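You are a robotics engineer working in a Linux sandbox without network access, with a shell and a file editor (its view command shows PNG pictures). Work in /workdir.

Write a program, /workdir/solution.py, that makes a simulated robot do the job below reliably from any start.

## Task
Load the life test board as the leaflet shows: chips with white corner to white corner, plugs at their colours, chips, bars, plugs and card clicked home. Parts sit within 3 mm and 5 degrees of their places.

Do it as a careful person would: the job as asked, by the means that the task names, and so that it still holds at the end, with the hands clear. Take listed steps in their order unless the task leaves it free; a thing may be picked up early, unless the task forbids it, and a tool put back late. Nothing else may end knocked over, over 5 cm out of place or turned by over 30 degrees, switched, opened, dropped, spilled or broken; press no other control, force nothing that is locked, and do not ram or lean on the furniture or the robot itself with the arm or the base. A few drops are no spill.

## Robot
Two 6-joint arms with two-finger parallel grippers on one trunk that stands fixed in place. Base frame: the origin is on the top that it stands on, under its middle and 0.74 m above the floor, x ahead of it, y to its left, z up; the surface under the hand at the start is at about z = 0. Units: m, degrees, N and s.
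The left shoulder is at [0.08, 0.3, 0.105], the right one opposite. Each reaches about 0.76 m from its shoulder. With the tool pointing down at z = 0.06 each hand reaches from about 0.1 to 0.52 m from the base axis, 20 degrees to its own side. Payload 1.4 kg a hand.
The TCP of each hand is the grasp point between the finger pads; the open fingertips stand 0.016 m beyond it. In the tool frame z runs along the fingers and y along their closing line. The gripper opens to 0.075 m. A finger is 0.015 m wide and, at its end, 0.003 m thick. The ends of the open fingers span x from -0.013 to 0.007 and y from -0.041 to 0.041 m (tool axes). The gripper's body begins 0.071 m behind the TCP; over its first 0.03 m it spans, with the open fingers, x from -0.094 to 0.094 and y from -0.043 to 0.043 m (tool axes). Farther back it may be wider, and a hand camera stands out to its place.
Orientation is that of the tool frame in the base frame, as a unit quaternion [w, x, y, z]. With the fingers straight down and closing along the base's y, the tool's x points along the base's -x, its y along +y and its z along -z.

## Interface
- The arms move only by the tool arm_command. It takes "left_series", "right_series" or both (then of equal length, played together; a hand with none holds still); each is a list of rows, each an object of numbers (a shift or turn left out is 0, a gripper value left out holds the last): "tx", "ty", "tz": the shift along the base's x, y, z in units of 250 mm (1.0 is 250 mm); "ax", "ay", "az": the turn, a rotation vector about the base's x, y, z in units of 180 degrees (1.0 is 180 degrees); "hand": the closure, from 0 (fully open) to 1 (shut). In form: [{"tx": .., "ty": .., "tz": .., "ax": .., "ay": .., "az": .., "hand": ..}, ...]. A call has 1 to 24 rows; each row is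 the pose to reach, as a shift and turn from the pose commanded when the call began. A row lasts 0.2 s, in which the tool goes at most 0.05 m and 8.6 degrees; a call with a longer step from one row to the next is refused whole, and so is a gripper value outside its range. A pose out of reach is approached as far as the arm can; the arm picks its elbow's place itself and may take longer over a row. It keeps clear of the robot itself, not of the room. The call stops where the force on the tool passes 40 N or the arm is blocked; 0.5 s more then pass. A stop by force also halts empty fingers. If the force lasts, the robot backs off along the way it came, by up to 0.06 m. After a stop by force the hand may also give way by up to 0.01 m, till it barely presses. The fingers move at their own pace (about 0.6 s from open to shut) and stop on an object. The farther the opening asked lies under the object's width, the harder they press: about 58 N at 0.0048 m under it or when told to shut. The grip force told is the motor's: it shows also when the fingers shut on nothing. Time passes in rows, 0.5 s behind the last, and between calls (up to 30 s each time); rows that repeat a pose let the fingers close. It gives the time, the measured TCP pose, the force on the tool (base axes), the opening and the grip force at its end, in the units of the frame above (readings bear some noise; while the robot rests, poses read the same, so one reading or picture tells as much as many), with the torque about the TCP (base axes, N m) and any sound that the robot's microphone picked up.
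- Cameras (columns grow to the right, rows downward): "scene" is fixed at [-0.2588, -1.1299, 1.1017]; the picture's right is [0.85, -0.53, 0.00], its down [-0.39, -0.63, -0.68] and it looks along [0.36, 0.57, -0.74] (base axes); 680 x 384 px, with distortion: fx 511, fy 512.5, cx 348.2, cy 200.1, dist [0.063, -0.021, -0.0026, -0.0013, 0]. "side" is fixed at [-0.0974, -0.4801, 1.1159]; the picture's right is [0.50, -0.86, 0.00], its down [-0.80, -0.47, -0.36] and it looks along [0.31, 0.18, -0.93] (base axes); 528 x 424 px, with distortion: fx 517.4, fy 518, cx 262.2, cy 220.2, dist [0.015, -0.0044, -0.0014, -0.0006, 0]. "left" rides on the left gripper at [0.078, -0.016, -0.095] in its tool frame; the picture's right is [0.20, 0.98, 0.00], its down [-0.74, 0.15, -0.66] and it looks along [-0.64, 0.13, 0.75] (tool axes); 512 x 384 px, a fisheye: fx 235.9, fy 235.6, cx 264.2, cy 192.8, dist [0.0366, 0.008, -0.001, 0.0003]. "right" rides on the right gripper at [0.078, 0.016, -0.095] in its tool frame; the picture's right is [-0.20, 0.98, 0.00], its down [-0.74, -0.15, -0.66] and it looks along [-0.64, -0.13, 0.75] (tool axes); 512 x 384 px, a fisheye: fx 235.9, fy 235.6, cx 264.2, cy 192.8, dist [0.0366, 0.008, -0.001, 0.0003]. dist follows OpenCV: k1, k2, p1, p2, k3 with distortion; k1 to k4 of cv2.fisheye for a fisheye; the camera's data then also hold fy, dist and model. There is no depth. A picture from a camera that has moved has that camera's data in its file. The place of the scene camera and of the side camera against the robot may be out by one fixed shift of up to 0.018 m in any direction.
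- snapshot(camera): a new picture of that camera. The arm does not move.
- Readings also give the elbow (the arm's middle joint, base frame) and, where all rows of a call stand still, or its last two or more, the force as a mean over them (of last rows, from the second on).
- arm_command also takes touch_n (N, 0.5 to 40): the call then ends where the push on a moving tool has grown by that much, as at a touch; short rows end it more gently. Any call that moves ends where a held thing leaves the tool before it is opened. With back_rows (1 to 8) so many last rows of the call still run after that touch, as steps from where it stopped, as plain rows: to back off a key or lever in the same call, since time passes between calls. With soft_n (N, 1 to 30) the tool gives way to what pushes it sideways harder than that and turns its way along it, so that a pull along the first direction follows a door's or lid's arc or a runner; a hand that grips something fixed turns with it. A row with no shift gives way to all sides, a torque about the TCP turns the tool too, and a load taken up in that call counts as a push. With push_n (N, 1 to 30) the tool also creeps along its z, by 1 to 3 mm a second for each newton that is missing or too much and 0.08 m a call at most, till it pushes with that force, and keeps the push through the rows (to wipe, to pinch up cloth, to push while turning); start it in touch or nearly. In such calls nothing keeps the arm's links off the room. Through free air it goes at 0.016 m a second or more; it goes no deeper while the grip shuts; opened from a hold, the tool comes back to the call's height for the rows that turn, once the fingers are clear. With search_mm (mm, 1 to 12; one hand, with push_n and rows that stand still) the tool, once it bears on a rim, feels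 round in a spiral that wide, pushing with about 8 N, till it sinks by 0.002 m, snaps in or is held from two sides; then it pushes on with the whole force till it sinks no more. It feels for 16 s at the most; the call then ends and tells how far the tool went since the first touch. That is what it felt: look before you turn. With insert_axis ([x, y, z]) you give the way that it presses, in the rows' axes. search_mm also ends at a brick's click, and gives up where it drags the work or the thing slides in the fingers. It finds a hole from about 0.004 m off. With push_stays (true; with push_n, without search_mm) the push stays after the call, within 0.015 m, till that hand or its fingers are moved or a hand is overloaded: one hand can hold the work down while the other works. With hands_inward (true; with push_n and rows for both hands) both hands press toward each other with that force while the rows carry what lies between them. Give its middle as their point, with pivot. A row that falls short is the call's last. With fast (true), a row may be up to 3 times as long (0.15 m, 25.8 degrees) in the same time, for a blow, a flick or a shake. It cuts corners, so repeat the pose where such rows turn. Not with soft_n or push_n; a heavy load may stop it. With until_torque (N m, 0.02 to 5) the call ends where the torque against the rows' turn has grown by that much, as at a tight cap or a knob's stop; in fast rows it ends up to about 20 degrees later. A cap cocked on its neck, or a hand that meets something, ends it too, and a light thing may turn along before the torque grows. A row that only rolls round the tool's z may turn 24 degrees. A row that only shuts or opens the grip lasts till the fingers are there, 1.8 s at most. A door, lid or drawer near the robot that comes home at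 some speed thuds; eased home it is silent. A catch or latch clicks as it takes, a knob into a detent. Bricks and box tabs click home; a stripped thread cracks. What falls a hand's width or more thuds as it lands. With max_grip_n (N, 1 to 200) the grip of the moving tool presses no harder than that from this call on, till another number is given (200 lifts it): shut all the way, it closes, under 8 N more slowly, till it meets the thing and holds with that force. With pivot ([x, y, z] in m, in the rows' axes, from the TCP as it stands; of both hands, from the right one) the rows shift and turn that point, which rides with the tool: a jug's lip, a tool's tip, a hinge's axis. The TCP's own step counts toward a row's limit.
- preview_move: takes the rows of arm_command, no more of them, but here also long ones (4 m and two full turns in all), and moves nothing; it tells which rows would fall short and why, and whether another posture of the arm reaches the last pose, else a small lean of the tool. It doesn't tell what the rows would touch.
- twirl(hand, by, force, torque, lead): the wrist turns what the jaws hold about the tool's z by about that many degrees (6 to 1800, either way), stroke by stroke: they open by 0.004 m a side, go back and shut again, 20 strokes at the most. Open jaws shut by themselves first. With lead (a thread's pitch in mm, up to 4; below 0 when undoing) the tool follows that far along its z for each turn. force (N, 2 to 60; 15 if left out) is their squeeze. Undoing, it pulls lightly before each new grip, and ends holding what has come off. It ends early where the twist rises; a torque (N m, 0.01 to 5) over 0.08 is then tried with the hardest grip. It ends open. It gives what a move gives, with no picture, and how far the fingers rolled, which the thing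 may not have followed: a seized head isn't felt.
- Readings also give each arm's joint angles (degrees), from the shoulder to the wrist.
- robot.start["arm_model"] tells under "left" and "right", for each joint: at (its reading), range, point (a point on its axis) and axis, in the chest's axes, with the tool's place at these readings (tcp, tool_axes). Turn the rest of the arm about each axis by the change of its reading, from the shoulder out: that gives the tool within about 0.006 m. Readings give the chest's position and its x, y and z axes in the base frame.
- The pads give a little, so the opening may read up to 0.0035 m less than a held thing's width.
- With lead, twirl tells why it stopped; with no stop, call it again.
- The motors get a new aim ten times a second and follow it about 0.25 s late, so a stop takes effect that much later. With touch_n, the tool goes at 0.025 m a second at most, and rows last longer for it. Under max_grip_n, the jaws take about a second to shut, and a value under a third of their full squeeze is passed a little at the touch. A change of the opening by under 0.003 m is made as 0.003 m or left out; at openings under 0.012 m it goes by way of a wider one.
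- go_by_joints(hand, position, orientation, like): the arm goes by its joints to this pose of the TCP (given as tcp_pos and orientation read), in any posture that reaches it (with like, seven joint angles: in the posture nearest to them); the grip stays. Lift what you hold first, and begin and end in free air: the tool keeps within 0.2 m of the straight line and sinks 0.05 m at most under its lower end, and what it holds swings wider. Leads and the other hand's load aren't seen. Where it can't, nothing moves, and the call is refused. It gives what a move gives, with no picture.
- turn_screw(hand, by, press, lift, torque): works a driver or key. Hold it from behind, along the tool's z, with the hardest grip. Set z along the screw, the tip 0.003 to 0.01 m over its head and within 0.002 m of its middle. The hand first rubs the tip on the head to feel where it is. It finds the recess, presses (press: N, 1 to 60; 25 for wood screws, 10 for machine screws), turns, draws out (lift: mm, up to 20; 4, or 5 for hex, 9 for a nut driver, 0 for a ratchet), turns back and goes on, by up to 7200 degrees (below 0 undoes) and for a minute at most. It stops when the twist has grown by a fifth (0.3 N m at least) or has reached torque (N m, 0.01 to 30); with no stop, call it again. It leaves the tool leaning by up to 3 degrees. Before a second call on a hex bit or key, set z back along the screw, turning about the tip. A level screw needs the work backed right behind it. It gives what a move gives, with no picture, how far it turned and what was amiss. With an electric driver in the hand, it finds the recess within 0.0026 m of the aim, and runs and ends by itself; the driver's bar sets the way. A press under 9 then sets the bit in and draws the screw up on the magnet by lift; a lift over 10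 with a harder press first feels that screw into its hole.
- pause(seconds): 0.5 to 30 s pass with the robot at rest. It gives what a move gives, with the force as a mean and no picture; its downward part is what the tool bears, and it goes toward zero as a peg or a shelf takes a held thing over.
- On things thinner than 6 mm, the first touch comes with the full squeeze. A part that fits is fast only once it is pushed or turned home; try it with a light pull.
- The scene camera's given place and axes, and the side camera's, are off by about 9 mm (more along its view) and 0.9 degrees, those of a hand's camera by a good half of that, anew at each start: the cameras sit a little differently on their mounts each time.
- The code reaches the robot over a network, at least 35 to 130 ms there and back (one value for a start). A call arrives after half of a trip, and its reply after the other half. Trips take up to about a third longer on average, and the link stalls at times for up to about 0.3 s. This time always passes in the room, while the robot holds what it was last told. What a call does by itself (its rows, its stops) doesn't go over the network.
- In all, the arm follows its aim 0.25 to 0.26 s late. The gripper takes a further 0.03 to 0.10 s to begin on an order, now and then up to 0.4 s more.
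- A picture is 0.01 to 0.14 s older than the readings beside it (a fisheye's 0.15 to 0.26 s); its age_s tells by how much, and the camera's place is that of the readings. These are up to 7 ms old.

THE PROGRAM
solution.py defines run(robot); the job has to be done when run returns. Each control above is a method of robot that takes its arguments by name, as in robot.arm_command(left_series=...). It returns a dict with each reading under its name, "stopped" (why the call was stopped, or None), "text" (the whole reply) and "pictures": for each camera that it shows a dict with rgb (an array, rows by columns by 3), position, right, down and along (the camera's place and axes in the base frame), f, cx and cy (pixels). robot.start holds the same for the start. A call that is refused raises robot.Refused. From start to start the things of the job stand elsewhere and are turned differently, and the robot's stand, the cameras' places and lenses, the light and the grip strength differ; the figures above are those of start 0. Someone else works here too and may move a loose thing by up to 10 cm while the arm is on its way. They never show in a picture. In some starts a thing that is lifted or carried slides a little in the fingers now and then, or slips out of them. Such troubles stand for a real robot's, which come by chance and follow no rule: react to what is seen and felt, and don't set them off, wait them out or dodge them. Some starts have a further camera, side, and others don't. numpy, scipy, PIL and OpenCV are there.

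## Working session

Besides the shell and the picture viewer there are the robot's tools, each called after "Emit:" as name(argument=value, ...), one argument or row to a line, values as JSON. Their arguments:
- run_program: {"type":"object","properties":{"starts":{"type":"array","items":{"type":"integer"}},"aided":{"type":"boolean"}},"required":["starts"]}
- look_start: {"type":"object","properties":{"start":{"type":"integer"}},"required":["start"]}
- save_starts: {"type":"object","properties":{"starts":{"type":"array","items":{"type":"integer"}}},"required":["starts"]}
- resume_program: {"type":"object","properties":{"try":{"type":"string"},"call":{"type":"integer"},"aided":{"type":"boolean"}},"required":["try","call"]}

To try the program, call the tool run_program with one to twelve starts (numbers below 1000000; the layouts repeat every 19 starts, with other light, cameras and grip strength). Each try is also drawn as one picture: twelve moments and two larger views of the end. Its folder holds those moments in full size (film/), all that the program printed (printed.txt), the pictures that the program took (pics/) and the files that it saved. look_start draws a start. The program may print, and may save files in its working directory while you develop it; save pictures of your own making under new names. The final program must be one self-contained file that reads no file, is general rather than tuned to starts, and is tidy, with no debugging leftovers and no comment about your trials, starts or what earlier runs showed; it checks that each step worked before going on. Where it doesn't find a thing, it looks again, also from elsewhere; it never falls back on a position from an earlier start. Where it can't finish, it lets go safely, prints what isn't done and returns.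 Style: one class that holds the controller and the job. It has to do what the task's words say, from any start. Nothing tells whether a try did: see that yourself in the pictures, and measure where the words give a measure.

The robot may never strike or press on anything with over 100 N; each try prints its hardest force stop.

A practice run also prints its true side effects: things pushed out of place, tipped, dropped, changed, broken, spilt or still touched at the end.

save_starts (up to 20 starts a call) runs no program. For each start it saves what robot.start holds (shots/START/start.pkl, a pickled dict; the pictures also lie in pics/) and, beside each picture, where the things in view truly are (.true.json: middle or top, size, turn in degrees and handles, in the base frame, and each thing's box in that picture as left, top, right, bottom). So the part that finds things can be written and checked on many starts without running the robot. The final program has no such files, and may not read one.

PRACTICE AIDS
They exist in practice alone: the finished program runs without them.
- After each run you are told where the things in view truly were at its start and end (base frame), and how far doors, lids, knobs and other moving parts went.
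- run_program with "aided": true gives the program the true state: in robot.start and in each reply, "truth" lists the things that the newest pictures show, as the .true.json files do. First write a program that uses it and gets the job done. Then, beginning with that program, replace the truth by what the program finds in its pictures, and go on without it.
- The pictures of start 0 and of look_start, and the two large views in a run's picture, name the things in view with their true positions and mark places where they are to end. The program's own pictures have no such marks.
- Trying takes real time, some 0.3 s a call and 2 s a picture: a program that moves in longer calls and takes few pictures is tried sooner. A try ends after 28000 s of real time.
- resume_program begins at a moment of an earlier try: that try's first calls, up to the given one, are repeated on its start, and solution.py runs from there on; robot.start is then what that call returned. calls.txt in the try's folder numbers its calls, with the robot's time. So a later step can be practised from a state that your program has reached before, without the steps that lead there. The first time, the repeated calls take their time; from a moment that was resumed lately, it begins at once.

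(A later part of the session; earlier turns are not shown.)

```bash
cd /workdir; cat src/f_* src/g_* src/m_*
```

```text
# ---------------------------------------------------------------- the arms

SHOULDERS = {"left": np.array([0.06, 0.3, 0.105]), "right": np.array([0.06, -0.3, 0.105])}
JOINT_RANGE = np.array([[-146, -88, 2, -88, 2, -118], [146, 118, 175, 88, 178, 118]])
JOINT_FRICTION = np.array([0.2, 0.45, 0.38, 0.4, 0.38, 0.32])   # how far a moving joint trails its aim
# How an arm differs from its readings: six joint offsets, four sags, the foot's shift (mm) and the foot's tilt.
USUAL_TERMS = np.array([0, 0, 0, 0, 0, 0, 0.5, 0, 0.5, 0, 0, 0, -2, 0, -0.8])
TERM_SPREADS = np.array([1, 0.6, 0.6, 2.5, 1.5, 3.5, 0.4, 0.2, 0.4, 0.4, 15, 15, 5, 0.4, 0.4])
UPPER_ARM, FOREARM, FOREARM_RISE, WRIST_DROP = 0.264, 0.245, 0.06, 0.074
JOINT_STIFFNESS = np.array([80, 80, 80, 10, 10, 10]) * DEG      # N m for a degree
JOINT_LEVERS = np.array([1, 1, 1, 0.6, 0.5, 0.4])               # how much a joint moves the hand
TRAVEL_HEIGHT = 0.155
DOWN = turn("y", 180)
FLANGE = DOWN @ shift(0.044, 0, 0.1663)


def links(side, angles):
    """The frames of the elbow, the wrist and the tool."""
    q = np.moveaxis(np.asarray(angles), -1, 0)
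    shoulder = shift(*SHOULDERS[side]) @ turn("z", q[0]) @ shift(0.02) @ turn("y", q[1])
    elbow = shoulder @ shift(0, 0, UPPER_ARM) @ turn("y", q[2] - 90)
    wrist = elbow @ shift(FOREARM, 0, FOREARM_RISE) @ turn("y", q[3] - 90)
    return elbow, wrist, wrist @ shift(0, 0, -WRIST_DROP) @ turn("x", 90 - q[4]) @ turn("z", -q[5]) @ FLANGE


def tool_at(side, angles):
    return links(side, angles)[2]


def angles_for(side, tool):
    """The joint angles that give a pose of the tool, and how far the elbow stays from being stretched."""
    flange = shift(*-SHOULDERS[side]) @ tool @ inverse(FLANGE)
    swing = np.arctan2(flange[..., 1, 3], flange[..., 0, 3]) / DEG
    m = turn("z", -swing) @ flange
    pitch = np.arctan2(m[..., 0, 2], m[..., 2, 2])
    out, up = m[..., 0, 3] + WRIST_DROP * np.sin(pitch) - 0.02, m[..., 2, 3] + WRIST_DROP * np.cos(pitch)
    lower = np.hypot(FOREARM, FOREARM_RISE)
    bend = np.arccos(np.clip((out ** 2 + up ** 2 - UPPER_ARM ** 2 - lower ** 2) / (2 * UPPER_ARM * lower), -1, 1))
    lift = (np.arctan2(out, up) - np.arctan2(lower * np.sin(bend), UPPER_ARM + lower * np.cos(bend))) / DEG
    elbow = (bend + np.arctan2(FOREARM_RISE, FOREARM)) / DEG
    angles = np.stack([swing, lift, elbow, pitch / DEG + 180 - lift - elbow,
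                       90 + np.arcsin(np.clip(m[..., 1, 2], -1, 1)) / DEG,
                       -np.arctan2(m[..., 1, 0], m[..., 1, 1]) / DEG], -1)
    return angles, (bend / DEG - 14) / 2


def jacobian(side, angles, point=np.eye(4)):
    """Shift and turn in the base's axes of a point that rides with the tool, for a degree of each joint."""
    here = tool_at(side, angles) @ point
    moved = tool_at(side, angles + 0.01 * np.eye(6)) @ point
    turns = Rotation.from_matrix(moved[:, :3, :3] @ here[:3, :3].T).as_rotvec()
    return np.c_[moved[:, :3, 3] - here[:3, 3], turns].T / 0.01


def joint_errors(terms, angles):
    """True minus read joint angles: an offset for each joint, and the sag of four joints under the arm's weight."""
    q = np.moveaxis(angles, -1, 0) * DEG
    pitch, forearm = q[1] + q[2] + q[3] - np.pi, np.sin(q[1] + q[2])
    loads = np.stack([np.sin(q[1]) + 0.6 * forearm - 1, forearm - 1, -np.sin(pitch), -np.cos(q[4])], -1)
    errors = np.zeros(np.shape(angles)) + terms[:6]
    errors[..., 1:5] += terms[6:10] * loads
    return errors


def footing(arm):
    """How an arm's foot is shifted and tilted against the readings' frame."""
    shoulder, terms = SHOULDERS[arm.side], arm.terms
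    return shift(*shoulder + terms[10:13] * MM) @ turn("x", terms[13]) @ turn("y", terms[14]) @ shift(*-shoulder)


def true_tool(arm, motors):
    return footing(arm) @ tool_at(arm.side, motors + joint_errors(arm.terms, motors))


def motors_for(arm, tool):
    """The motors' angles that truly give a pose of the tool, and how far they stay from their limits."""
    angles, stretch = angles_for(arm.side, inverse(footing(arm)) @ tool)
    motors = angles - joint_errors(arm.terms, angles - joint_errors(arm.terms, angles))
    return motors, np.minimum(np.minimum(motors - JOINT_RANGE[0], JOINT_RANGE[1] - motors).min(-1), stretch)


def hand_pose(position, yaw, pitch=0.0):
    """A tool pose: fingers down and camera behind them at no yaw; with pitch the fingers point ahead."""
    return pose(position=position) @ turn("z", yaw) @ turn("y", -np.asarray(pitch)) @ DOWN


def lookout(arm, swing, radius, roll=0):
    """A posture at a bearing and a distance from an arm's foot that looks over the table from above everything on it."""
    point = (shift(*SHOULDERS[arm.side][:2], TRAVEL_HEIGHT) @ turn("z", swing) @ shift(radius))[..., :3, 3]
    return np.clip(motors_for(arm, hand_pose(point, swing - roll))[0], JOINT_RANGE[0] + 4, JOINT_RANGE[1] - 4)


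# ---------------------------------------------------------------- what stands in the way

CELL, MAP_CORNER, MAP_SIZE = 2 * MM, np.array([-0.4, -1.0]), (620, 1000)
FREE, UNSEEN, HOLDER, STRAY = 1, 0, -1, -2      # what is known of a cell of the table
HOLDER_TOP = 12 * MM
BARRED = -1                                     # the room at a posture that the robot has refused
MAST = [disc(0, 0, 104, 0, 60, "dark", 16), disc(0, 0, 72, 0, 100, "dark"),
        *(box(-105 - 10 * step, 0, 260 - 20 * step, 46, 0, 150 + 48 * step, "dark") for step in range(12))]
LEAFLET_STEPS = [box(0, 10 * step, 436, 208 - 20 * step, 0, 28 * (step + 1), "paper") for step in range(10)]
HAND_BULK = np.float32(skin([box(-42, 0, 110, 88, -110, -66, "dark"), box(-87, 0, 20, 88, -66, -56, "dark"),
                             disc(-44, 0, 80, -270, -110, "dark"), box(40, 0, 64, 50, -110, -80, "dark"),
                             box(83, 0, 24, 56, -125, -101, "dark")], 24))
FOREARM_BULK = np.float32([[x, 0, 10] for x in range(40, 250, 40)]) * MM
HAND_CAMERA = np.array([78, 0, -95]) * MM
WRIST_BULK = np.float32([[-60, 0, -30], [0, 0, -30], [45, 0, -106], [75, 0, -106], [105, 0, -106]]) * MM


@lru_cache(maxsize=None)
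def finger_skin(opening, spacing=5):
    """Points on both fingers, with their hollow backs filled in."""
    backs = [loft(*([(x, sign * (opening / 2 + y), z) for x in span for y in sides]
                    for z, span, sides in ((16, (-5.2, 0), (0, 3)), (-60, (-90, -50), (3.4, 26.8)))), "dark") for sign in (1, -1)]
    return np.float32(skin(finger_solids(1, opening) + finger_solids(-1, opening) + backs, spacing))


def cells(points):
    index = ((points[..., :2] - np.float32(MAP_CORNER)) / CELL).astype(np.int32)
    return np.clip(index[..., 0], 0, MAP_SIZE[0] - 1), np.clip(index[..., 1], 0, MAP_SIZE[1] - 1)


@lru_cache(maxsize=None)
def cell_points():
    x, y = np.meshgrid(*(MAP_CORNER[k] + CELL * (np.arange(MAP_SIZE[k]) + 0.5) for k in (0, 1)), indexing="ij")
    return np.float32(np.stack([x, y, 0 * x], -1))


def paint_cells(grid, points, value):
    """Fills the cells under the hull of points."""
    cv2.fillConvexPoly(grid, cv2.convexHull(np.c_[cells(points)[::-1]]), float(value))
    return grid


def height_maps(ground, lumps):
    """The height of things over each cell, widened by 2, 6, 14, 30 and 50 mm. Each lump is the corners of a solid."""
    heights = np.float32(ground < UNSEEN) * np.float32(HOLDER_TOP)
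    for corners in sorted(lumps, key=lambda corners: corners[:, 2].max()):
        paint_cells(heights, corners, corners[:, 2].max())
    widened = []
    for step in range(25):
        heights = cv2.dilate(heights, cv2.getStructuringElement(cv2.MORPH_CROSS if step % 2 else cv2.MORPH_RECT, (3, 3)))
        widened.append(heights)
    return Record(tight=widened[0], near=widened[2], wide=widened[6], far=widened[14], remote=widened[24])


def clearance(tools, points, heights):
    """For each pose of a stack, how high the lowest of the points stays over the things under it."""
    least = np.zeros(len(tools))
    for first in range(0, len(tools), 2000):
        moved = apply(np.float32(tools[first:first + 2000]), points)
        least[first:first + 2000] = (moved[..., 2] - heights[cells(moved)]).min(-1)
    return least


def arm_lumps(arm, motors):
    """An idle arm as columns."""
    elbow, wrist, tool = links(arm.side, motors)
    shoulder = SHOULDERS[arm.side] + apply(turn("z", motors[0]), (0.02, 0, 0))
    joints = [*np.linspace(shoulder, elbow[:3, 3], 5), wrist[:3, 3], apply(wrist, WRIST_BULK[-1]) + (0, 0, 0.03)]
    posts = [disc(0, 0, min(60 + 10 * step, 90), 0, 45, "dark").corners + joint for step, joint in enumerate(joints)]
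    return [*map(np.vstack, zip(posts, posts[1:])), apply(tool, np.r_[HAND_BULK, finger_skin(75)])]


def beyond(*excesses):
    """The distances of points from a solid, given how far they lie beyond its bounds along each axis."""
    return np.sqrt(sum(excess.clip(0) ** 2 for excess in excesses))


def self_room(arm, motors, fingers):
    """How far the hand stays from where the robot doesn't let it go: its upper arm, the arms' feet and the mast."""
    hand, slack = np.r_[HAND_BULK, fingers], np.float32([6] * len(HAND_BULK) + [0] * len(fingers))[:, None]
    elbow, _, tool = links(arm.side, motors)
    room, bent, back = np.ones(len(motors)), motors[:, 2] > 95, tool[:, 0, 3] < 0.28
    upper_arm = elbow[bent] @ turn("y", 90 - motors[bent, 2]) @ shift(-0.0085, 0, -UPPER_ARM)
    x, y, z = apply(np.float32(inverse(upper_arm) @ tool[bent]), hand).T / MM
    room[bent] = (beyond(x, abs(y), -z) - 53 + slack).min(0) * MM
    x, y, z = apply(np.float32(tool[back]), hand).T / MM
    mast, ahead, aside = np.hypot(x, y), abs(x - 60), abs(abs(y) - 300)
    cores = [beyond(mast - 33, z - 72), beyond(ahead - 25, aside - 90, z - 52), beyond(np.hypot(ahead, aside) - 12, z - 140)]
    room[back] = np.minimum(room[back], (np.min([*cores, mast - 8], axis=0) - 12 + slack).min(0) * MM)
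    for barred in arm.barred:
        room[np.linalg.norm((motors - barred) * JOINT_LEVERS, axis=1) < 4] = BARRED
    return room


def body_room(arm, motors, tools, hand_map, wrist_map):
    """How far the hand's body, the wrist and the forearm stay over all things."""
    elbows, wrists, _ = footing(arm) @ np.array(links(arm.side, motors))
    return np.min([clearance(tools, HAND_BULK, hand_map), clearance(wrists, WRIST_BULK, wrist_map),
                   clearance(elbows, FOREARM_BULK, wrist_map)], axis=0)


def work_costs(arm, tools, openings, maps, strict=1.0, roomy=False, lift=0.035):
    """What it costs to come down from a `lift` to poses of the tool and work there; infinite where the arm can't."""
    openings, costs = np.broadcast_to(openings, tools.shape[:-2]), np.full(tools.shape[:-2], np.inf)
    able = (tools[..., 2, 2] < -0.45 - 0.1 * strict) & (np.linalg.norm(tools[..., :3, 3] - SHOULDERS[arm.side], axis=-1) < 0.74)
    (motors, lifted), spares = motors_for(arm, shift(z=np.array([[0], [lift]])) @ tools[able])
    spare = np.minimum(spares[0], spares[1] + 1)
    kept = spare > 0.5 + 1.5 * strict
    able[able] = kept
    tools, openings, motors, lifted, spare = tools[able], openings[able], motors[kept], lifted[kept], spare[kept]
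    room, own = body_room(arm, motors, tools, maps.wide, maps.far), np.ones(len(tools))
    clear = room > MM
    clear[~clear] = body_room(arm, motors[~clear], tools[~clear], maps.near, maps.wide) > MM * strict
    for opening in np.unique(openings):
        chosen, fingers = (openings == opening) & clear, finger_skin(round(opening), 12)
        points, heights = (fingers, maps.wide) if roomy else (finger_skin(round(opening)), maps.tight)
        clear[chosen] = clearance(tools[chosen], points, heights) > MM * strict
        own[chosen & clear] = np.minimum(*(self_room(arm, angles[chosen & clear], fingers) for angles in (motors, lifted)))
    clear &= own > (6 * strict - 9) * MM
    tilt = np.arccos(-tools[:, 2, 2].clip(-1, 1)) / DEG
    price = (tilt / 30) ** 2 + (tilt / 50) ** 8 + 4 / spare + (motors[:, 5] / 150) ** 2
    price += 8 * MM / np.maximum(room, MM) + 15 * np.exp(-own.clip(-0.01) / (5 * MM))
    price[clear] += (3 if roomy else 0.7) * (body_room(arm, motors[clear], tools[clear], maps.far, maps.remote) < 0)
    costs[able] = np.where(clear, price, np.inf)
    return costs


def way_cost(arm, start, end, reach, maps):
    """The price of passing near things on a straight move of the joints. `reach` are the fingers' and load's points.

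    An arm that starts too close to something may move away from it.
    """
    motors = np.linspace(start, end, int(np.abs(end - start).max() / 1.5) + 2)
    tools, own = true_tool(arm, motors), self_room(arm, motors, reach)
    close = np.minimum(body_room(arm, motors, tools, maps.tight, maps.wide), own) < -2 * MM
    if clearance(tools, reach, maps.tight).min() < -2 * MM or close[close.argmin():].any():
        return np.inf
    room = np.min([clearance(tools, reach, maps.wide), body_room(arm, motors, tools, maps.wide, maps.far), own], axis=0)
    far = np.minimum(clearance(tools, reach, maps.far), body_room(arm, motors, tools, maps.far, maps.remote))
    return (100 * close + 0.5 * np.clip(20 - room / MM, 0, 40) + 0.05 * np.clip(15 - far / MM, 0, 40)).sum()


def route(arm, start, goal, reach, maps):
    """The postures to pass on the cheapest way to a goal, or None. Straight up from either end is always allowed."""
    ends, lifts = true_tool(arm, np.array([start, goal])), shift(z=np.array([0.02, 0.04, 0.07, 0.1]))[:, None]
    level = hand_pose(ends[:, :3, 3], np.arctan2(-ends[:, 0, 1], ends[:, 1, 1]) / DEG)
    halfway = np.array([between(end, flat, 0.5) for end, flat in zip(ends, level)])
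    ring = lookout(arm, *combinations(np.arange(-140, 141, 20), (0.12, 0.2, 0.3), (start[5], goal[5], 0)))
    tools = np.concatenate([ends, *lifts @ ends, *lifts @ halfway, *lifts @ level, true_tool(arm, ring)])
    nodes, spare = motors_for(arm, tools)
    nodes[:2], usable = (start, goal), clearance(tools, np.r_[reach, HAND_BULK], maps.wide) > 0
    usable[:10] = True
    usable[2:] &= spare[2:] > 1
    costs = np.linalg.norm((nodes[:, None] - nodes) * JOINT_LEVERS, axis=-1) + 5
    costs[~usable] = costs[:, ~usable] = np.inf
    checked = np.zeros(costs.shape, bool)
    while True:
        before, path = dijkstra(costs.T, indices=1, return_predecessors=True)[1], [0]
        while path[-1] > 1 or len(path) == 1:
            path.append(before[path[-1]])
        if path[-1] < 0:
            return None
        unchecked = [(i, j) for i, j in zip(path, path[1:]) if not checked[i, j]]
        if not unchecked:
            return nodes[path[1:]]
        for i, j in unchecked:
            price = way_cost(arm, nodes[i], nodes[j], reach, maps)
            costs[i, j] += min(price, 100) if abs(i - j) == 2 and i + j < 18 else price
            checked[i, j] = True


PICK_GAP, RELEASE_GAP = 18, 8       # millimetres by which the fingers stand wider than the part


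def pick_poses(part):
    """The poses, openings and prices to take a part with: square on, or askew or leaning so that the fingers turn it.

    A camera that comes low over the table tells the part's distance poorly.
    """
    kind, ways = part.kind, [(0, 0, PICK_GAP)] + [(skew, 0, 10) for skew in range(-45, 46, 15)]
    skews, leans, gaps = np.array(ways + [(0, -11, 12), (0, 11, 12)] * is_plug(kind)).T[..., None]
    tools = part.place @ kind.grips
    tips = tools @ shift(MM, 0, 0.016)
    pivots = pose(position=tips[:, :3, 3])
    openings = (kind.widths + 15 * np.abs(np.sin(skews * DEG))) / np.cos(skews * DEG) + gaps
    prices = kind.prices + (PICK_GAP - gaps) / 8 + np.abs(skews) * kind.widths ** 2 / 1000
    prices += np.abs(leans) * (0.1 + kind.prices / 3)
    prices += 3 * np.clip(1 - apply(tools, HAND_CAMERA)[:, 2] / 0.07, 0, 1) + np.where(openings > 75, np.inf, 0)
    turns = pivots @ turn("z", skews) @ inverse(pivots) @ tips @ turn("x", leans) @ inverse(tips)
    return shift(z=0.23 * MM * np.abs(leans)) @ turns @ tools, openings.clip(0, 75).round(), prices


# ---------------------------------------------------------------- the controller and the job

REGRIP_PRICE = 4
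STUDY_TURNS = ((25, 50), (0, 30), (-25, -50), (0, -30))     # of the last two joints


class Trouble(Exception):
    """A step did not work as it should."""


class BoardLoader:
    def __init__(self, robot):
        self.robot, self.reading = robot, robot.start
        self.arms = [Record(side=side, terms=USUAL_TERMS.copy(), mount=None, aim=None, bias=np.zeros(6), held=None,
                            parking=None, friction=JOINT_FRICTION, barred=[])
                     for side in SHOULDERS]
        for arm in self.arms:
            arm.first = self.motors(arm)
        self.board = self.leaflet = self.last_arm = self.work = None
        self.sightings, self.parts, self.labels = [], [], np.zeros((3, 3))
        self.setbacks, self.slipped = 0, set()
        self.chance = np.random.default_rng(0)
        self.ground = np.zeros(MAP_SIZE, np.int8)

    # ------------------------------------------------------------ readings and commands

    def read_tool(self, arm):
        w, x, y, z = self.reading[arm.side + "_orientation"]
        return pose(Rotation.from_quat([x, y, z, w]).as_matrix(), self.reading[arm.side + "_tcp_pos"])

    def motors(self, arm):
        """The joint readings, sharpened by the finer reading of the tool's position."""
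        tool = self.read_tool(arm)
        angles = np.delete(self.reading[arm.side + "_joint angles"], 2)
        if arm.side == "left":
            angles = angles * (-1, 1, 1, 1, -1, -1) + (0, 0, 0, 0, 180, 0)
        angles = (2 * angles + angles_for(arm.side, tool)[0]) / 3
        slope = jacobian(arm.side, angles)[:3]
        gap = tool[:3, 3] - tool_at(arm.side, angles)[:3, 3]
        return angles + slope.T @ np.linalg.solve(slope @ slope.T + np.eye(3) * (3 * MM) ** 2, gap)

    def tool(self, arm):
        return true_tool(arm, self.motors(arm))

    def opening(self, arm):
        return self.reading[arm.side + "_width"] / MM

    @staticmethod
    def series(arm, aims, opening):
        """The rows that take the motors' aim through the given joint angles."""
        start, tools = tool_at(arm.side, arm.aim), tool_at(arm.side, np.array(aims))
        moves = np.c_[(tools[:, :3, 3] - start[:3, 3]) / 0.25,
                      Rotation.from_matrix(tools[:, :3, :3] @ start[:3, :3].T).as_rotvec() / np.pi]
        grip = {} if opening is None else {"hand": float(np.clip(1 - opening / 75, 0, 1))}
        return {arm.side + "_series": [dict(zip(("tx", "ty", "tz", "ax", "ay", "az"), move), **grip) for move in moves.tolist()]}

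    def send(self, arm, aims, opening=None, stride=0.035, retreat=True):
        """Runs the motors' aim through the given joint angles, at most `stride` in a row.

        Where the robot holds the arm off its body, the arm can `retreat` a little along its way.
        """
        steps = [arm.aim]
        for before, after in zip([arm.aim, *aims], aims):
            fine = tool_at(arm.side, np.linspace(before, after, 9))
            lengths, turns = apart(fine[:-1], fine[1:])
            count = int(8 * max(lengths.max() / stride, turns.max() / 7.5)) + 1
            steps += list(np.linspace(before, after, count + 1)[1:])
        for first in range(1, len(steps), 24):
            batch = steps[first:first + 24]
            self.reading, arm.aim = self.robot.arm_command(**self.series(arm, batch, opening)), batch[-1]
            sounds = re.findall("snap|click|pop", self.reading.get("heard", ""))
            if sounds and self.work:
                self.work.fast = sounds[-1] != "pop"
            short = re.search(r"out of reach\D*(\d+)(.*body; short by ([\d.]+))?", self.reading["text"])
            if short and short[2] and retreat:
                way = np.array(steps[first + int(short[1]) - 1::-1][:4])
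                length = apart(*tool_at(arm.side, way[:2]))[0]
                arm.aim = way[0] + (way[1] - way[0]) * min(1, float(short[3]) / max(length, MM))
                arm.barred.append(way[0] - arm.bias)
                self.send(arm, way[1:], retreat=False)
            if short or self.reading["stopped"]:
                self.reset_aim(arm)
                raise Trouble("a pose is out of reach" if short else "the move was stopped")

    def reset_aim(self, arm):
        """Makes the commanded pose known, where the arm stands."""
        arm.aim = self.motors(arm) + arm.bias
        tool = tool_at(arm.side, arm.aim)
        x, y, z, w = Rotation.from_matrix(tool[:3, :3]).as_quat().tolist()
        with suppress(self.robot.Refused):
            self.reading = self.robot.go_by_joints(hand=arm.side, position=tool[:3, 3].tolist(), orientation=[w, x, y, z])

    def set_fingers(self, arm, opening):
        self.send(arm, [arm.aim], opening)

    # ------------------------------------------------------------ moving

    def glide(self, arm, goal, step=0.008, free=True):
        """Goes straight to a pose of the tool, allowing for the joints' friction and sag. In `free` air it learns both."""
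        here, before = self.tool(arm), self.motors(arm)
        distance, angle = apart(here, goal)
        count = int(max(distance / step, angle / 3)) + 1
        motors = motors_for(arm, between(here, goal, np.arange(1, count + 1) / count))[0]
        ways = np.clip((motors - before) / 0.12, -1, 1)
        self.send(arm, motors + arm.bias + arm.friction * ways)
        if free:
            miss = np.clip(motors[-1] - self.motors(arm), -0.6, 0.6)
            arm.bias = arm.bias + 0.5 * miss
            arm.friction = np.clip(arm.friction + 0.12 * miss * ways[-1], 0.05, 0.9)

    def lower(self, arm, goal, *heights):
        """Comes down over a pose in stages, of which each one makes up for the miss of the last."""
        for height in heights:
            self.glide(arm, shift(z=height * MM) @ goal)

    def settle(self, arm, goal):
        """Goes down past a pose till the hand is held up, and takes the weight off again."""
        for depth in (3, 6, 9, 12):
            aim = shift(z=-depth * MM) @ goal
            self.glide(arm, aim, 0.003, free=False)
            if (self.tool(arm) - aim)[2, 3] > 3.5 * MM:
                break
        self.glide(arm, self.tool(arm), free=False)

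    @staticmethod
    def over(arm, tool, height, opening):
        """A pose raised by a height, or by as much of it as the arm allows."""
        tools = shift(z=height * np.array([1, 0.8, 0.6, 0.4, 0.2])) @ tool
        motors, spare = motors_for(arm, tools)
        return tools[np.argmax((spare > 0.5) & (self_room(arm, motors, finger_skin(round(opening))) > 0))]

    def rise(self, arm, height=0.035):
        self.glide(arm, self.over(arm, self.tool(arm), height, self.opening(arm)), free=False)

    def travel(self, arm, goal):
        """Goes round whatever stands in the way to a posture."""
        reach = finger_skin(round(self.opening(arm)))
        if arm.held:
            reach = np.r_[reach, apply(inverse(arm.held.grip), arm.held.kind.skin)]
        path = route(arm, self.motors(arm), goal, reach, self.maps(arm, arm.held, parked=False))
        if path is None:
            raise Trouble("no clear way")
        self.send(arm, path + arm.bias)

    def park(self, arm):
        if np.abs(self.motors(arm) - arm.parking).max() > 5:
            self.travel(arm, arm.parking)

    def go_to(self, arm, tool, height, opening=None):
        """Parks the other arm and travels to a height over a pose of the tool, with the fingers no wider than need be."""
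        self.park(self.arms[arm is self.arms[0]])
        opening = self.opening(arm) if opening is None else opening
        if opening < self.opening(arm) - 3:
            self.set_fingers(arm, opening)
        self.travel(arm, motors_for(arm, self.over(arm, tool, height, opening))[0])
        if opening > self.opening(arm) + 1 and not arm.held:
            self.set_fingers(arm, opening)

    def push(self, arm, tool, point, force):
        """Bears down with a force through a point, without letting the soft joints tilt the tool."""
        motors = motors_for(arm, tool)[0]
        torques = -force * jacobian(arm.side, motors, shift(*apply(inverse(tool), point)))[2] / DEG
        self.send(arm, [motors + arm.bias + torques / JOINT_STIFFNESS], stride=0.004)
```

```bash
cd /workdir; cat src/n_* src/o_*
```

```text
    # ------------------------------------------------------------ seeing

    def find_mount(self, arm, picture):
        """Finds where a hand's camera sits from the fingers in its picture."""
        given = inverse(self.read_tool(arm)) @ camera_place(picture)
        fingers = fit(make_view(picture, camera_place(picture)), hand_shape(round(self.opening(arm))), inverse(given),
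                      spread(5, 0.5), reaches=(20, 15, 10, 8, 6, 4, 3, 3, 2, 2, 1.5))
        arm.mount = inverse(fingers.place) if fingers.matched > 0.5 else given

    def view_of(self, picture, arm=None):
        """A picture made ready, with the fingers masked."""
        view = make_view(picture, self.tool(arm) @ arm.mount if arm else camera_place(picture))
        view.arm, view.motors = arm, arm and self.motors(arm)
        view.blockers = [(hand_shape(round(self.opening(arm))), inverse(arm.mount))] if arm else []
        view.open = view.usable * ~outline_mask(view, view.blockers, 2)
        return view

    @staticmethod
    def load_in(view):
        """The part in the fingers, as a scene in the camera's frame."""
        part = view.arm and view.arm.held
        return [(part.kind.shape, inverse(part.grip @ view.arm.mount))] if part else []

    def look(self, arm):
        self.reading = self.robot.pause(seconds=0.5)
        return self.view_of(self.robot.snapshot(camera=arm.side)["pictures"][arm.side], arm)

    def loaded(self, board):
        """The parts that sit on the board, as a scene."""
        return [(part.kind.shape, board @ part.seat) for part in self.parts if part.seat is not None]

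    def sight_board(self, view, rough=False):
        """Fits the board in a hand's picture and keeps that for the calibration. Gives its pose as seen, or None."""
        place = find_large([view], "board", places_round(self.board, 0.04, 8))[0] if rough else self.board
        place, reaches = inverse(view.place) @ place, (10, 8, 6, 4, 3, 2, 2, 1.5)
        found = fit(view, BOARD, place, spread(10, 2), self.loaded(place) + self.load_in(view), reaches)
        if found.count < 80 or found.matched < 0.55:
            return None
        doubt = 4 * np.linalg.inv(found.information + np.diag(spread(100, 30) ** -2)) + np.diag(spread(0.8, 0.2) ** 2)
        self.sightings.append(Record(arm=view.arm, motors=view.motors, place=view.arm.mount @ found.place,
                                     weight=np.linalg.cholesky(np.linalg.inv(doubt)).T))
        x, y = combinations(np.linspace(-10, 10, 5), (-2, 0, 2))
        pixels = project(view, apply(found.place @ shift(np.array(STATIONS) * MM), np.c_[x, y + LABEL_Y, 0 * x + PCB] * MM))
        if not self.loaded(place) + self.load_in(view):
            self.labels += [sample(open_share(view, [kind.paint]), pixels).mean(1) for kind in PLUGS]
        return view.place @ found.place

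    def calibrate(self, views=()):
        """Fits the board's place and the arms' errors to the sightings of the board, and corrects views by them."""
        start, groups = self.board, []
        for arm in self.arms:
            own = [s for s in self.sightings if s.arm is arm]
            own = own[:10] + own[10:][-30:]
            groups.append([np.array([getattr(s, key) for s in own]) for key in ("motors", "place", "weight")])

        def misfits(values):
            self.board, errors = start @ shift(*values[:2] * MM) @ turn("z", values[2]), [values[:3] / 30]
            for arm, terms, (motors, places, weights) in zip(self.arms, values[3:].reshape(2, -1), groups):
                arm.terms = terms
                at_first = (true_tool(arm, arm.first) - tool_at(arm.side, arm.first))[:3, 3]
                errors += [(terms - USUAL_TERMS) / TERM_SPREADS, at_first / (3 * MM)]
                if len(motors):
                    gaps = to_twist(inverse(true_tool(arm, motors) @ places) @ self.board)
                    errors.append((weights @ gaps[..., None]).ravel())
            return np.concatenate(errors)

        guess = np.concatenate([np.zeros(3)] + [arm.terms for arm in self.arms])
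        misfits(least_squares(misfits, guess, loss="soft_l1", f_scale=2, max_nfev=25).x)
        for part in self.parts:
            if part.seat is not None:
                part.place = self.board @ part.seat
        for view in views:
            if view.arm:
                view.place = true_tool(view.arm, view.motors) @ view.arm.mount

    def things_in(self, view, kind=None):
        """The board, the leaflet and the parts, but for the loose ones of a kind, as a scene in the camera's frame."""
        things = [(BOARD, self.board), (LEAFLET, self.leaflet)]
        things += [(part.kind.shape, part.place) for part in self.others(kind)]
        return [(body, inverse(view.place) @ place) for body, place in things if place is not None] + self.load_in(view)

    def loose(self, kind):
        return [part for part in self.parts if part.kind is kind and part.seat is None]

    def others(self, kind):
        return [part for part in self.parts if part.kind is not kind or part.seat is not None]

    def rests(self, kind):
        return kind.rests + kind.falls * (kind.name in self.slipped)

    def take_stock(self, views, kind):
        """Looks for the loose parts of a kind, the nearest patches of its paint first."""
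        parts = [part for part in self.loose(kind) if not any(in_plain_sight(view, part) for view in views)]
        wanted, patches = len(self.free_seats(kind)), [(blob, view) for view in views for blob in blobs(view, kind)]
        for blob, view in sorted(patches, key=lambda patch: patch[0].distance):
            sure = [(kind.shape, inverse(view.place) @ part.place) for part in parts if part.score > SURE]
            depth = cast(self.things_in(view, kind) + sure, rays_of(view, blob.pixel + NEIGHBOURS)).depth.min()
            found = len(sure) < wanted and depth > blob.distance + 0.015 and find_part(view, kind, blob, self.rests(kind))
            if found and found.score > DOUBTFUL:
                score = found.score - max(0, blob.distance - 0.3) / 3
                parts.append(Record(kind=kind, place=found.place, score=score, seat=None))
        kept = []
        for part in sorted(parts, key=lambda part: -part.score):
            if all(np.linalg.norm(middle_of(part) - middle_of(other)) > 0.025 for other in kept):
                kept.append(part)
        self.parts = self.others(kind) + kept[:wanted]

    def map_ground(self, view, strays=False):
        """Marks the cells that a hand's picture shows as bare table, as a dark holder or, for now, as a stray part."""
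        low, high = np.sort(np.array(cells(view.place[:3, 3] + np.array([[-0.42], [0.42]]))).T, axis=0)
        window = np.s_[low[0]:high[0], low[1]:high[1]]
        points = cell_points()[window] + np.float32([0, 0, 9 * MM]) * np.float32([0, 1])[:, None, None, None]
        steep = unit(points - np.float32(view.place[:3, 3]))[..., 2] < -0.55
        pixels = project(view, apply(np.float32(inverse(view.place)), points))
        unknown = ~outline_mask(view, self.things_in(view), 3)
        self.ground[self.ground == STRAY] = UNSEEN
        for mark, paints in ((STRAY, {kind.paint for kind in KINDS if strays}), (HOLDER, ["dark"])):
            taken = (steep & (sample(open_share(view, paints) * unknown, pixels) > 0.5)).all(0)
            self.ground[window][cv2.morphologyEx(np.uint8(taken), cv2.MORPH_OPEN, np.ones((5, 5))) > 0] = mark
        self.ground[window][(steep & (sample(open_share(view, ["table"]), pixels) > 0.6)).any(0)] = FREE

    def fixed_views(self):
        names = [name for name in self.robot.start["pictures"] if name not in SHOULDERS]
        return [self.view_of(self.robot.snapshot(camera=name)["pictures"][name]) for name in names]

    def find_leaflet(self, views, places):
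        facing = unit(apply(inverse(places), self.board[:3, 3]))[:, 1] < -0.6
        place, score = find_large(views, "leaflet", places[facing])
        self.leaflet = place if score > 0.1 else self.leaflet

    def first_look(self):
        """Finds the board and the leaflet roughly, and draws both hands back to where they can swing freely."""
        pictures = dict(self.robot.start["pictures"])
        for arm in self.arms:
            self.find_mount(arm, pictures[arm.side])
        views = [self.view_of(pictures.pop(arm.side), arm) for arm in self.arms] + [*map(self.view_of, pictures.values())]
        self.board = find_large(views, "board", table_places())[0]
        self.find_leaflet(views, table_places())
        for arm in self.arms:
            self.reset_aim(arm)
            arm.parking = lookout(arm, arm.aim[0], 0.19)
            self.send(arm, [arm.parking])

    def first_clear(self, arm, postures):
        """The first of some postures that keeps well clear of all things, or None."""
        maps, tools = self.maps(arm, parked=False), true_tool(arm, postures)
        room = np.minimum(body_room(arm, postures, tools, maps.far, maps.far), clearance(tools, finger_skin(75), maps.far))
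        return next(iter(postures[room > 0]), None)

    def tour(self, arm, stops):
        """Pictures from a row of stops, of which each is a choice of postures."""
        views = []
        self.set_fingers(arm, 75)
        for postures in stops:
            motors = self.first_clear(arm, postures)
            if motors is not None:
                with suppress(Trouble):
                    self.travel(arm, motors)
                    views.append(self.look(arm))
        return views

    def sweep(self, arm, radius):
        """Pictures of the board with the wrist turned this way and that, and then from all round an arm's foot."""
        x, y = self.board[:2, 3] - SHOULDERS[arm.side][:2]
        radii = np.clip(np.hypot(x, y) - 0.1, 0.19, 0.35) - np.array([0, 0.05, 0.1])
        stops = [lookout(arm, np.arctan2(y, x) / DEG, radii) + (0, 0, 0, 0, lean, roll) for lean, roll in STUDY_TURNS]
        swings = np.arange(-100, 130, 32) * np.sign(SHOULDERS[arm.side][1])
        views = self.tour(arm, stops + [lookout(arm, swing, radius - np.array([0, 0.03])) for swing in swings])
        parking = self.first_clear(arm, lookout(arm, self.motors(arm)[0], np.array([0.35, 0.31, 0.26])))
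        arm.parking = self.motors(arm) if parking is None else parking
        return views

    def survey(self, radius=0.19):
        """Looks all round, calibrates the arms by the board, lists the loose parts and finds where to park."""
        views = [view for arm in self.arms for view in self.sweep(arm, radius)]
        known = list(self.sightings)
        for rough in (True, False):
            self.sightings = list(known)
            for view in views:
                self.sight_board(view, rough)
            self.calibrate(views)
        if self.leaflet is not None:
            self.find_leaflet(views, places_round(self.leaflet, 0.04, 8))
        distant = self.fixed_views()
        for kind in sorted(KINDS, key=lambda kind: -np.ptp(kind.skin, axis=0).prod()):
            self.take_stock(views + distant, kind)
        for view in views:
            self.map_ground(view)
        self.work_area = np.array([*apply(self.board, BOARD.corners), *SHOULDERS.values(), *map(middle_of, self.parts)])

    # ------------------------------------------------------------ planning

    def lumps(self, moving=None):
        """The solids of everything on the table but the arms and a part that is about to be moved."""
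        groups = [(MAST, np.eye(4)), (BOARD.solids, self.board), (LEAFLET_STEPS, self.leaflet)]
        groups += [(part.kind.shape.solids, part.place) for part in self.parts if part is not moving]
        return [apply(place, solid.corners) for solids, place in groups if place is not None for solid in solids]

    def maps(self, arm, moving=None, parked=True):
        """What stands in an arm's way, with the other arm parked or where it is."""
        other = self.arms[arm is self.arms[0]]
        idle = arm_lumps(other, other.parking if parked else self.motors(other))
        return height_maps(self.ground, self.lumps(moving) + idle)

    def free_places(self, part, rests, count):
        """Poses for a part at some spots on bare table, well inside the area that the job's things stand on."""
        heights = height_maps(self.ground, self.lumps(part)).tight
        bare = paint_cells(np.zeros(MAP_SIZE, np.uint8), self.work_area, 1) & (self.ground == FREE) & (heights == 0)
        room = cv2.distanceTransform(bare, cv2.DIST_L2, 5) * CELL
        x, y = combinations(np.arange(0.05, 0.55, 0.035), np.arange(-0.7, 0.7, 0.035))
        spots = np.c_[x, y][room[cells(np.c_[x, y])] > np.abs(part.kind.skin[:, :2]).max() + 0.022]
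        spots = spots[np.argsort(np.linalg.norm(spots - self.board[:2, 3], axis=1))[:count]]
        yaws = turn("z", np.arange(0, 360, 30))
        return (shift(*spots.T)[:, None, None] @ yaws[:, None] @ np.reshape(rests, (-1, 4, 4))).reshape(-1, 4, 4)

    def free_seats(self, kind):
        taken = [part.seat[:3, 3] for part in self.parts if part.kind is kind and part.seat is not None]
        seats = kind.seats
        if is_plug(kind):
            seats = [seats[linear_sum_assignment(-self.labels)[1][[plug.name for plug in PLUGS].index(kind.name)]]]
        return [seat for seat in seats if all(np.linalg.norm(seat[:3, 3] - other) > 0.01 for other in taken)]

    def prices(self, part, maps, tools, openings, **terms):
        """For each arm, the costs of poses of the tool. After setbacks they are shaken, so that other ways get tried."""
        costs = np.array([work_costs(arm, tools, openings, its_maps, 0.3 if arm.held is part else 1, **terms)
                          for arm, its_maps in zip(self.arms, maps)])
        return costs + self.setbacks * self.chance.random(costs.shape)

    def table_prices(self, part, maps, places, tools, widths):
        """As `prices`, for each grip on a part at each of many places on the table."""
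        return np.concatenate([self.prices(part, maps, some[:, None] @ tools, widths + PICK_GAP, roomy=True)
                               for some in np.split(places, range(100, len(places), 100))], 1)

    def ends(self, part, maps, tools, widths):
        """Where a part's way may end, and the price of each grip there: in a seat or, if it has fallen, tipped upright."""
        kind = part.kind
        if len(kind.leans) and not is_upright(part):
            rests = self.free_places(part, np.eye(4), 40)
            ends = [Record(place=rest @ lean, rest=rest, seat=None) for rest in rests for lean in kind.leans]
            return ends, self.table_prices(part, maps, (rests[:, None] @ kind.leans).reshape(-1, 4, 4), tools, widths)
        seats = (np.array(self.free_seats(kind))[:, None] @ kind.twins).reshape(-1, 4, 4)
        goals = self.board @ shift(z=kind.entry) @ seats[:, None] @ tools
        prices = self.prices(part, maps, goals, widths + RELEASE_GAP, lift=max(0.035, kind.mouth + 0.018))
        return [Record(place=self.board @ seat, seat=seat) for seat in seats], 2 * prices

    def plan(self, part):
        """The next move of a loose or held part: the arm, the grip, and a seat or a place on the table. None if there is none."""
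        kind, maps = part.kind, [self.maps(arm, part) for arm in self.arms]
        tools, widths, held = kind.grips, kind.widths, [arm.held is part for arm in self.arms]
        if any(held):
            tools, widths = np.r_[tools, [part.grip]], np.r_[widths, part.width]
            picks = np.full((2, 1, len(tools)), np.inf)
            picks[held, 0, -1] = 0
        else:
            starts, openings, extras = pick_poses(part)
            variants = self.prices(part, maps, starts, openings) + extras
            picks = variants.min(1, keepdims=True)
        goals, final = self.ends(part, maps, tools, widths)
        final[..., -1] += 50 * (any(held) and part.failures > 1)
        onward = final
        if (picks + final).min(initial=np.inf) > REGRIP_PRICE:
            present = shift(*-middle_of(part)[:2]) @ part.place
            spots = self.free_places(part, [present] * (not is_upright(part)) + [np.eye(4)] * (kind is not CARD), 70)
            goals += [Record(place=spot, rest=spot, seat=None) for spot in spots]
            holds = self.table_prices(part, maps, spots, tools, widths)
            detours = REGRIP_PRICE + 2 * np.linalg.norm(spots[:, :3, 3] - (part.place + self.board)[:3, 3] / 2, axis=1)
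            for _ in range(2):
                ways = (holds + onward.min(1, keepdims=True, initial=np.inf))[..., :len(kind.grips)] + kind.prices
                onward = np.concatenate([final, holds + (ways.min((0, 2)) + detours)[:, None]], 1)
        total = picks + onward
        if np.isinf(total).all():
            return None
        side, goal, grip = np.unravel_index(total.argmin(), total.shape)
        move = Record(price=total.min(), arm=self.arms[side], grip=tools[grip], width=widths[grip], **vars(goals[goal]))
        if not any(held):
            variant = variants[side, :, grip].argmin()
            move.start, move.opening = inverse(part.place) @ starts[variant, grip], openings[variant, grip]
        return move
```

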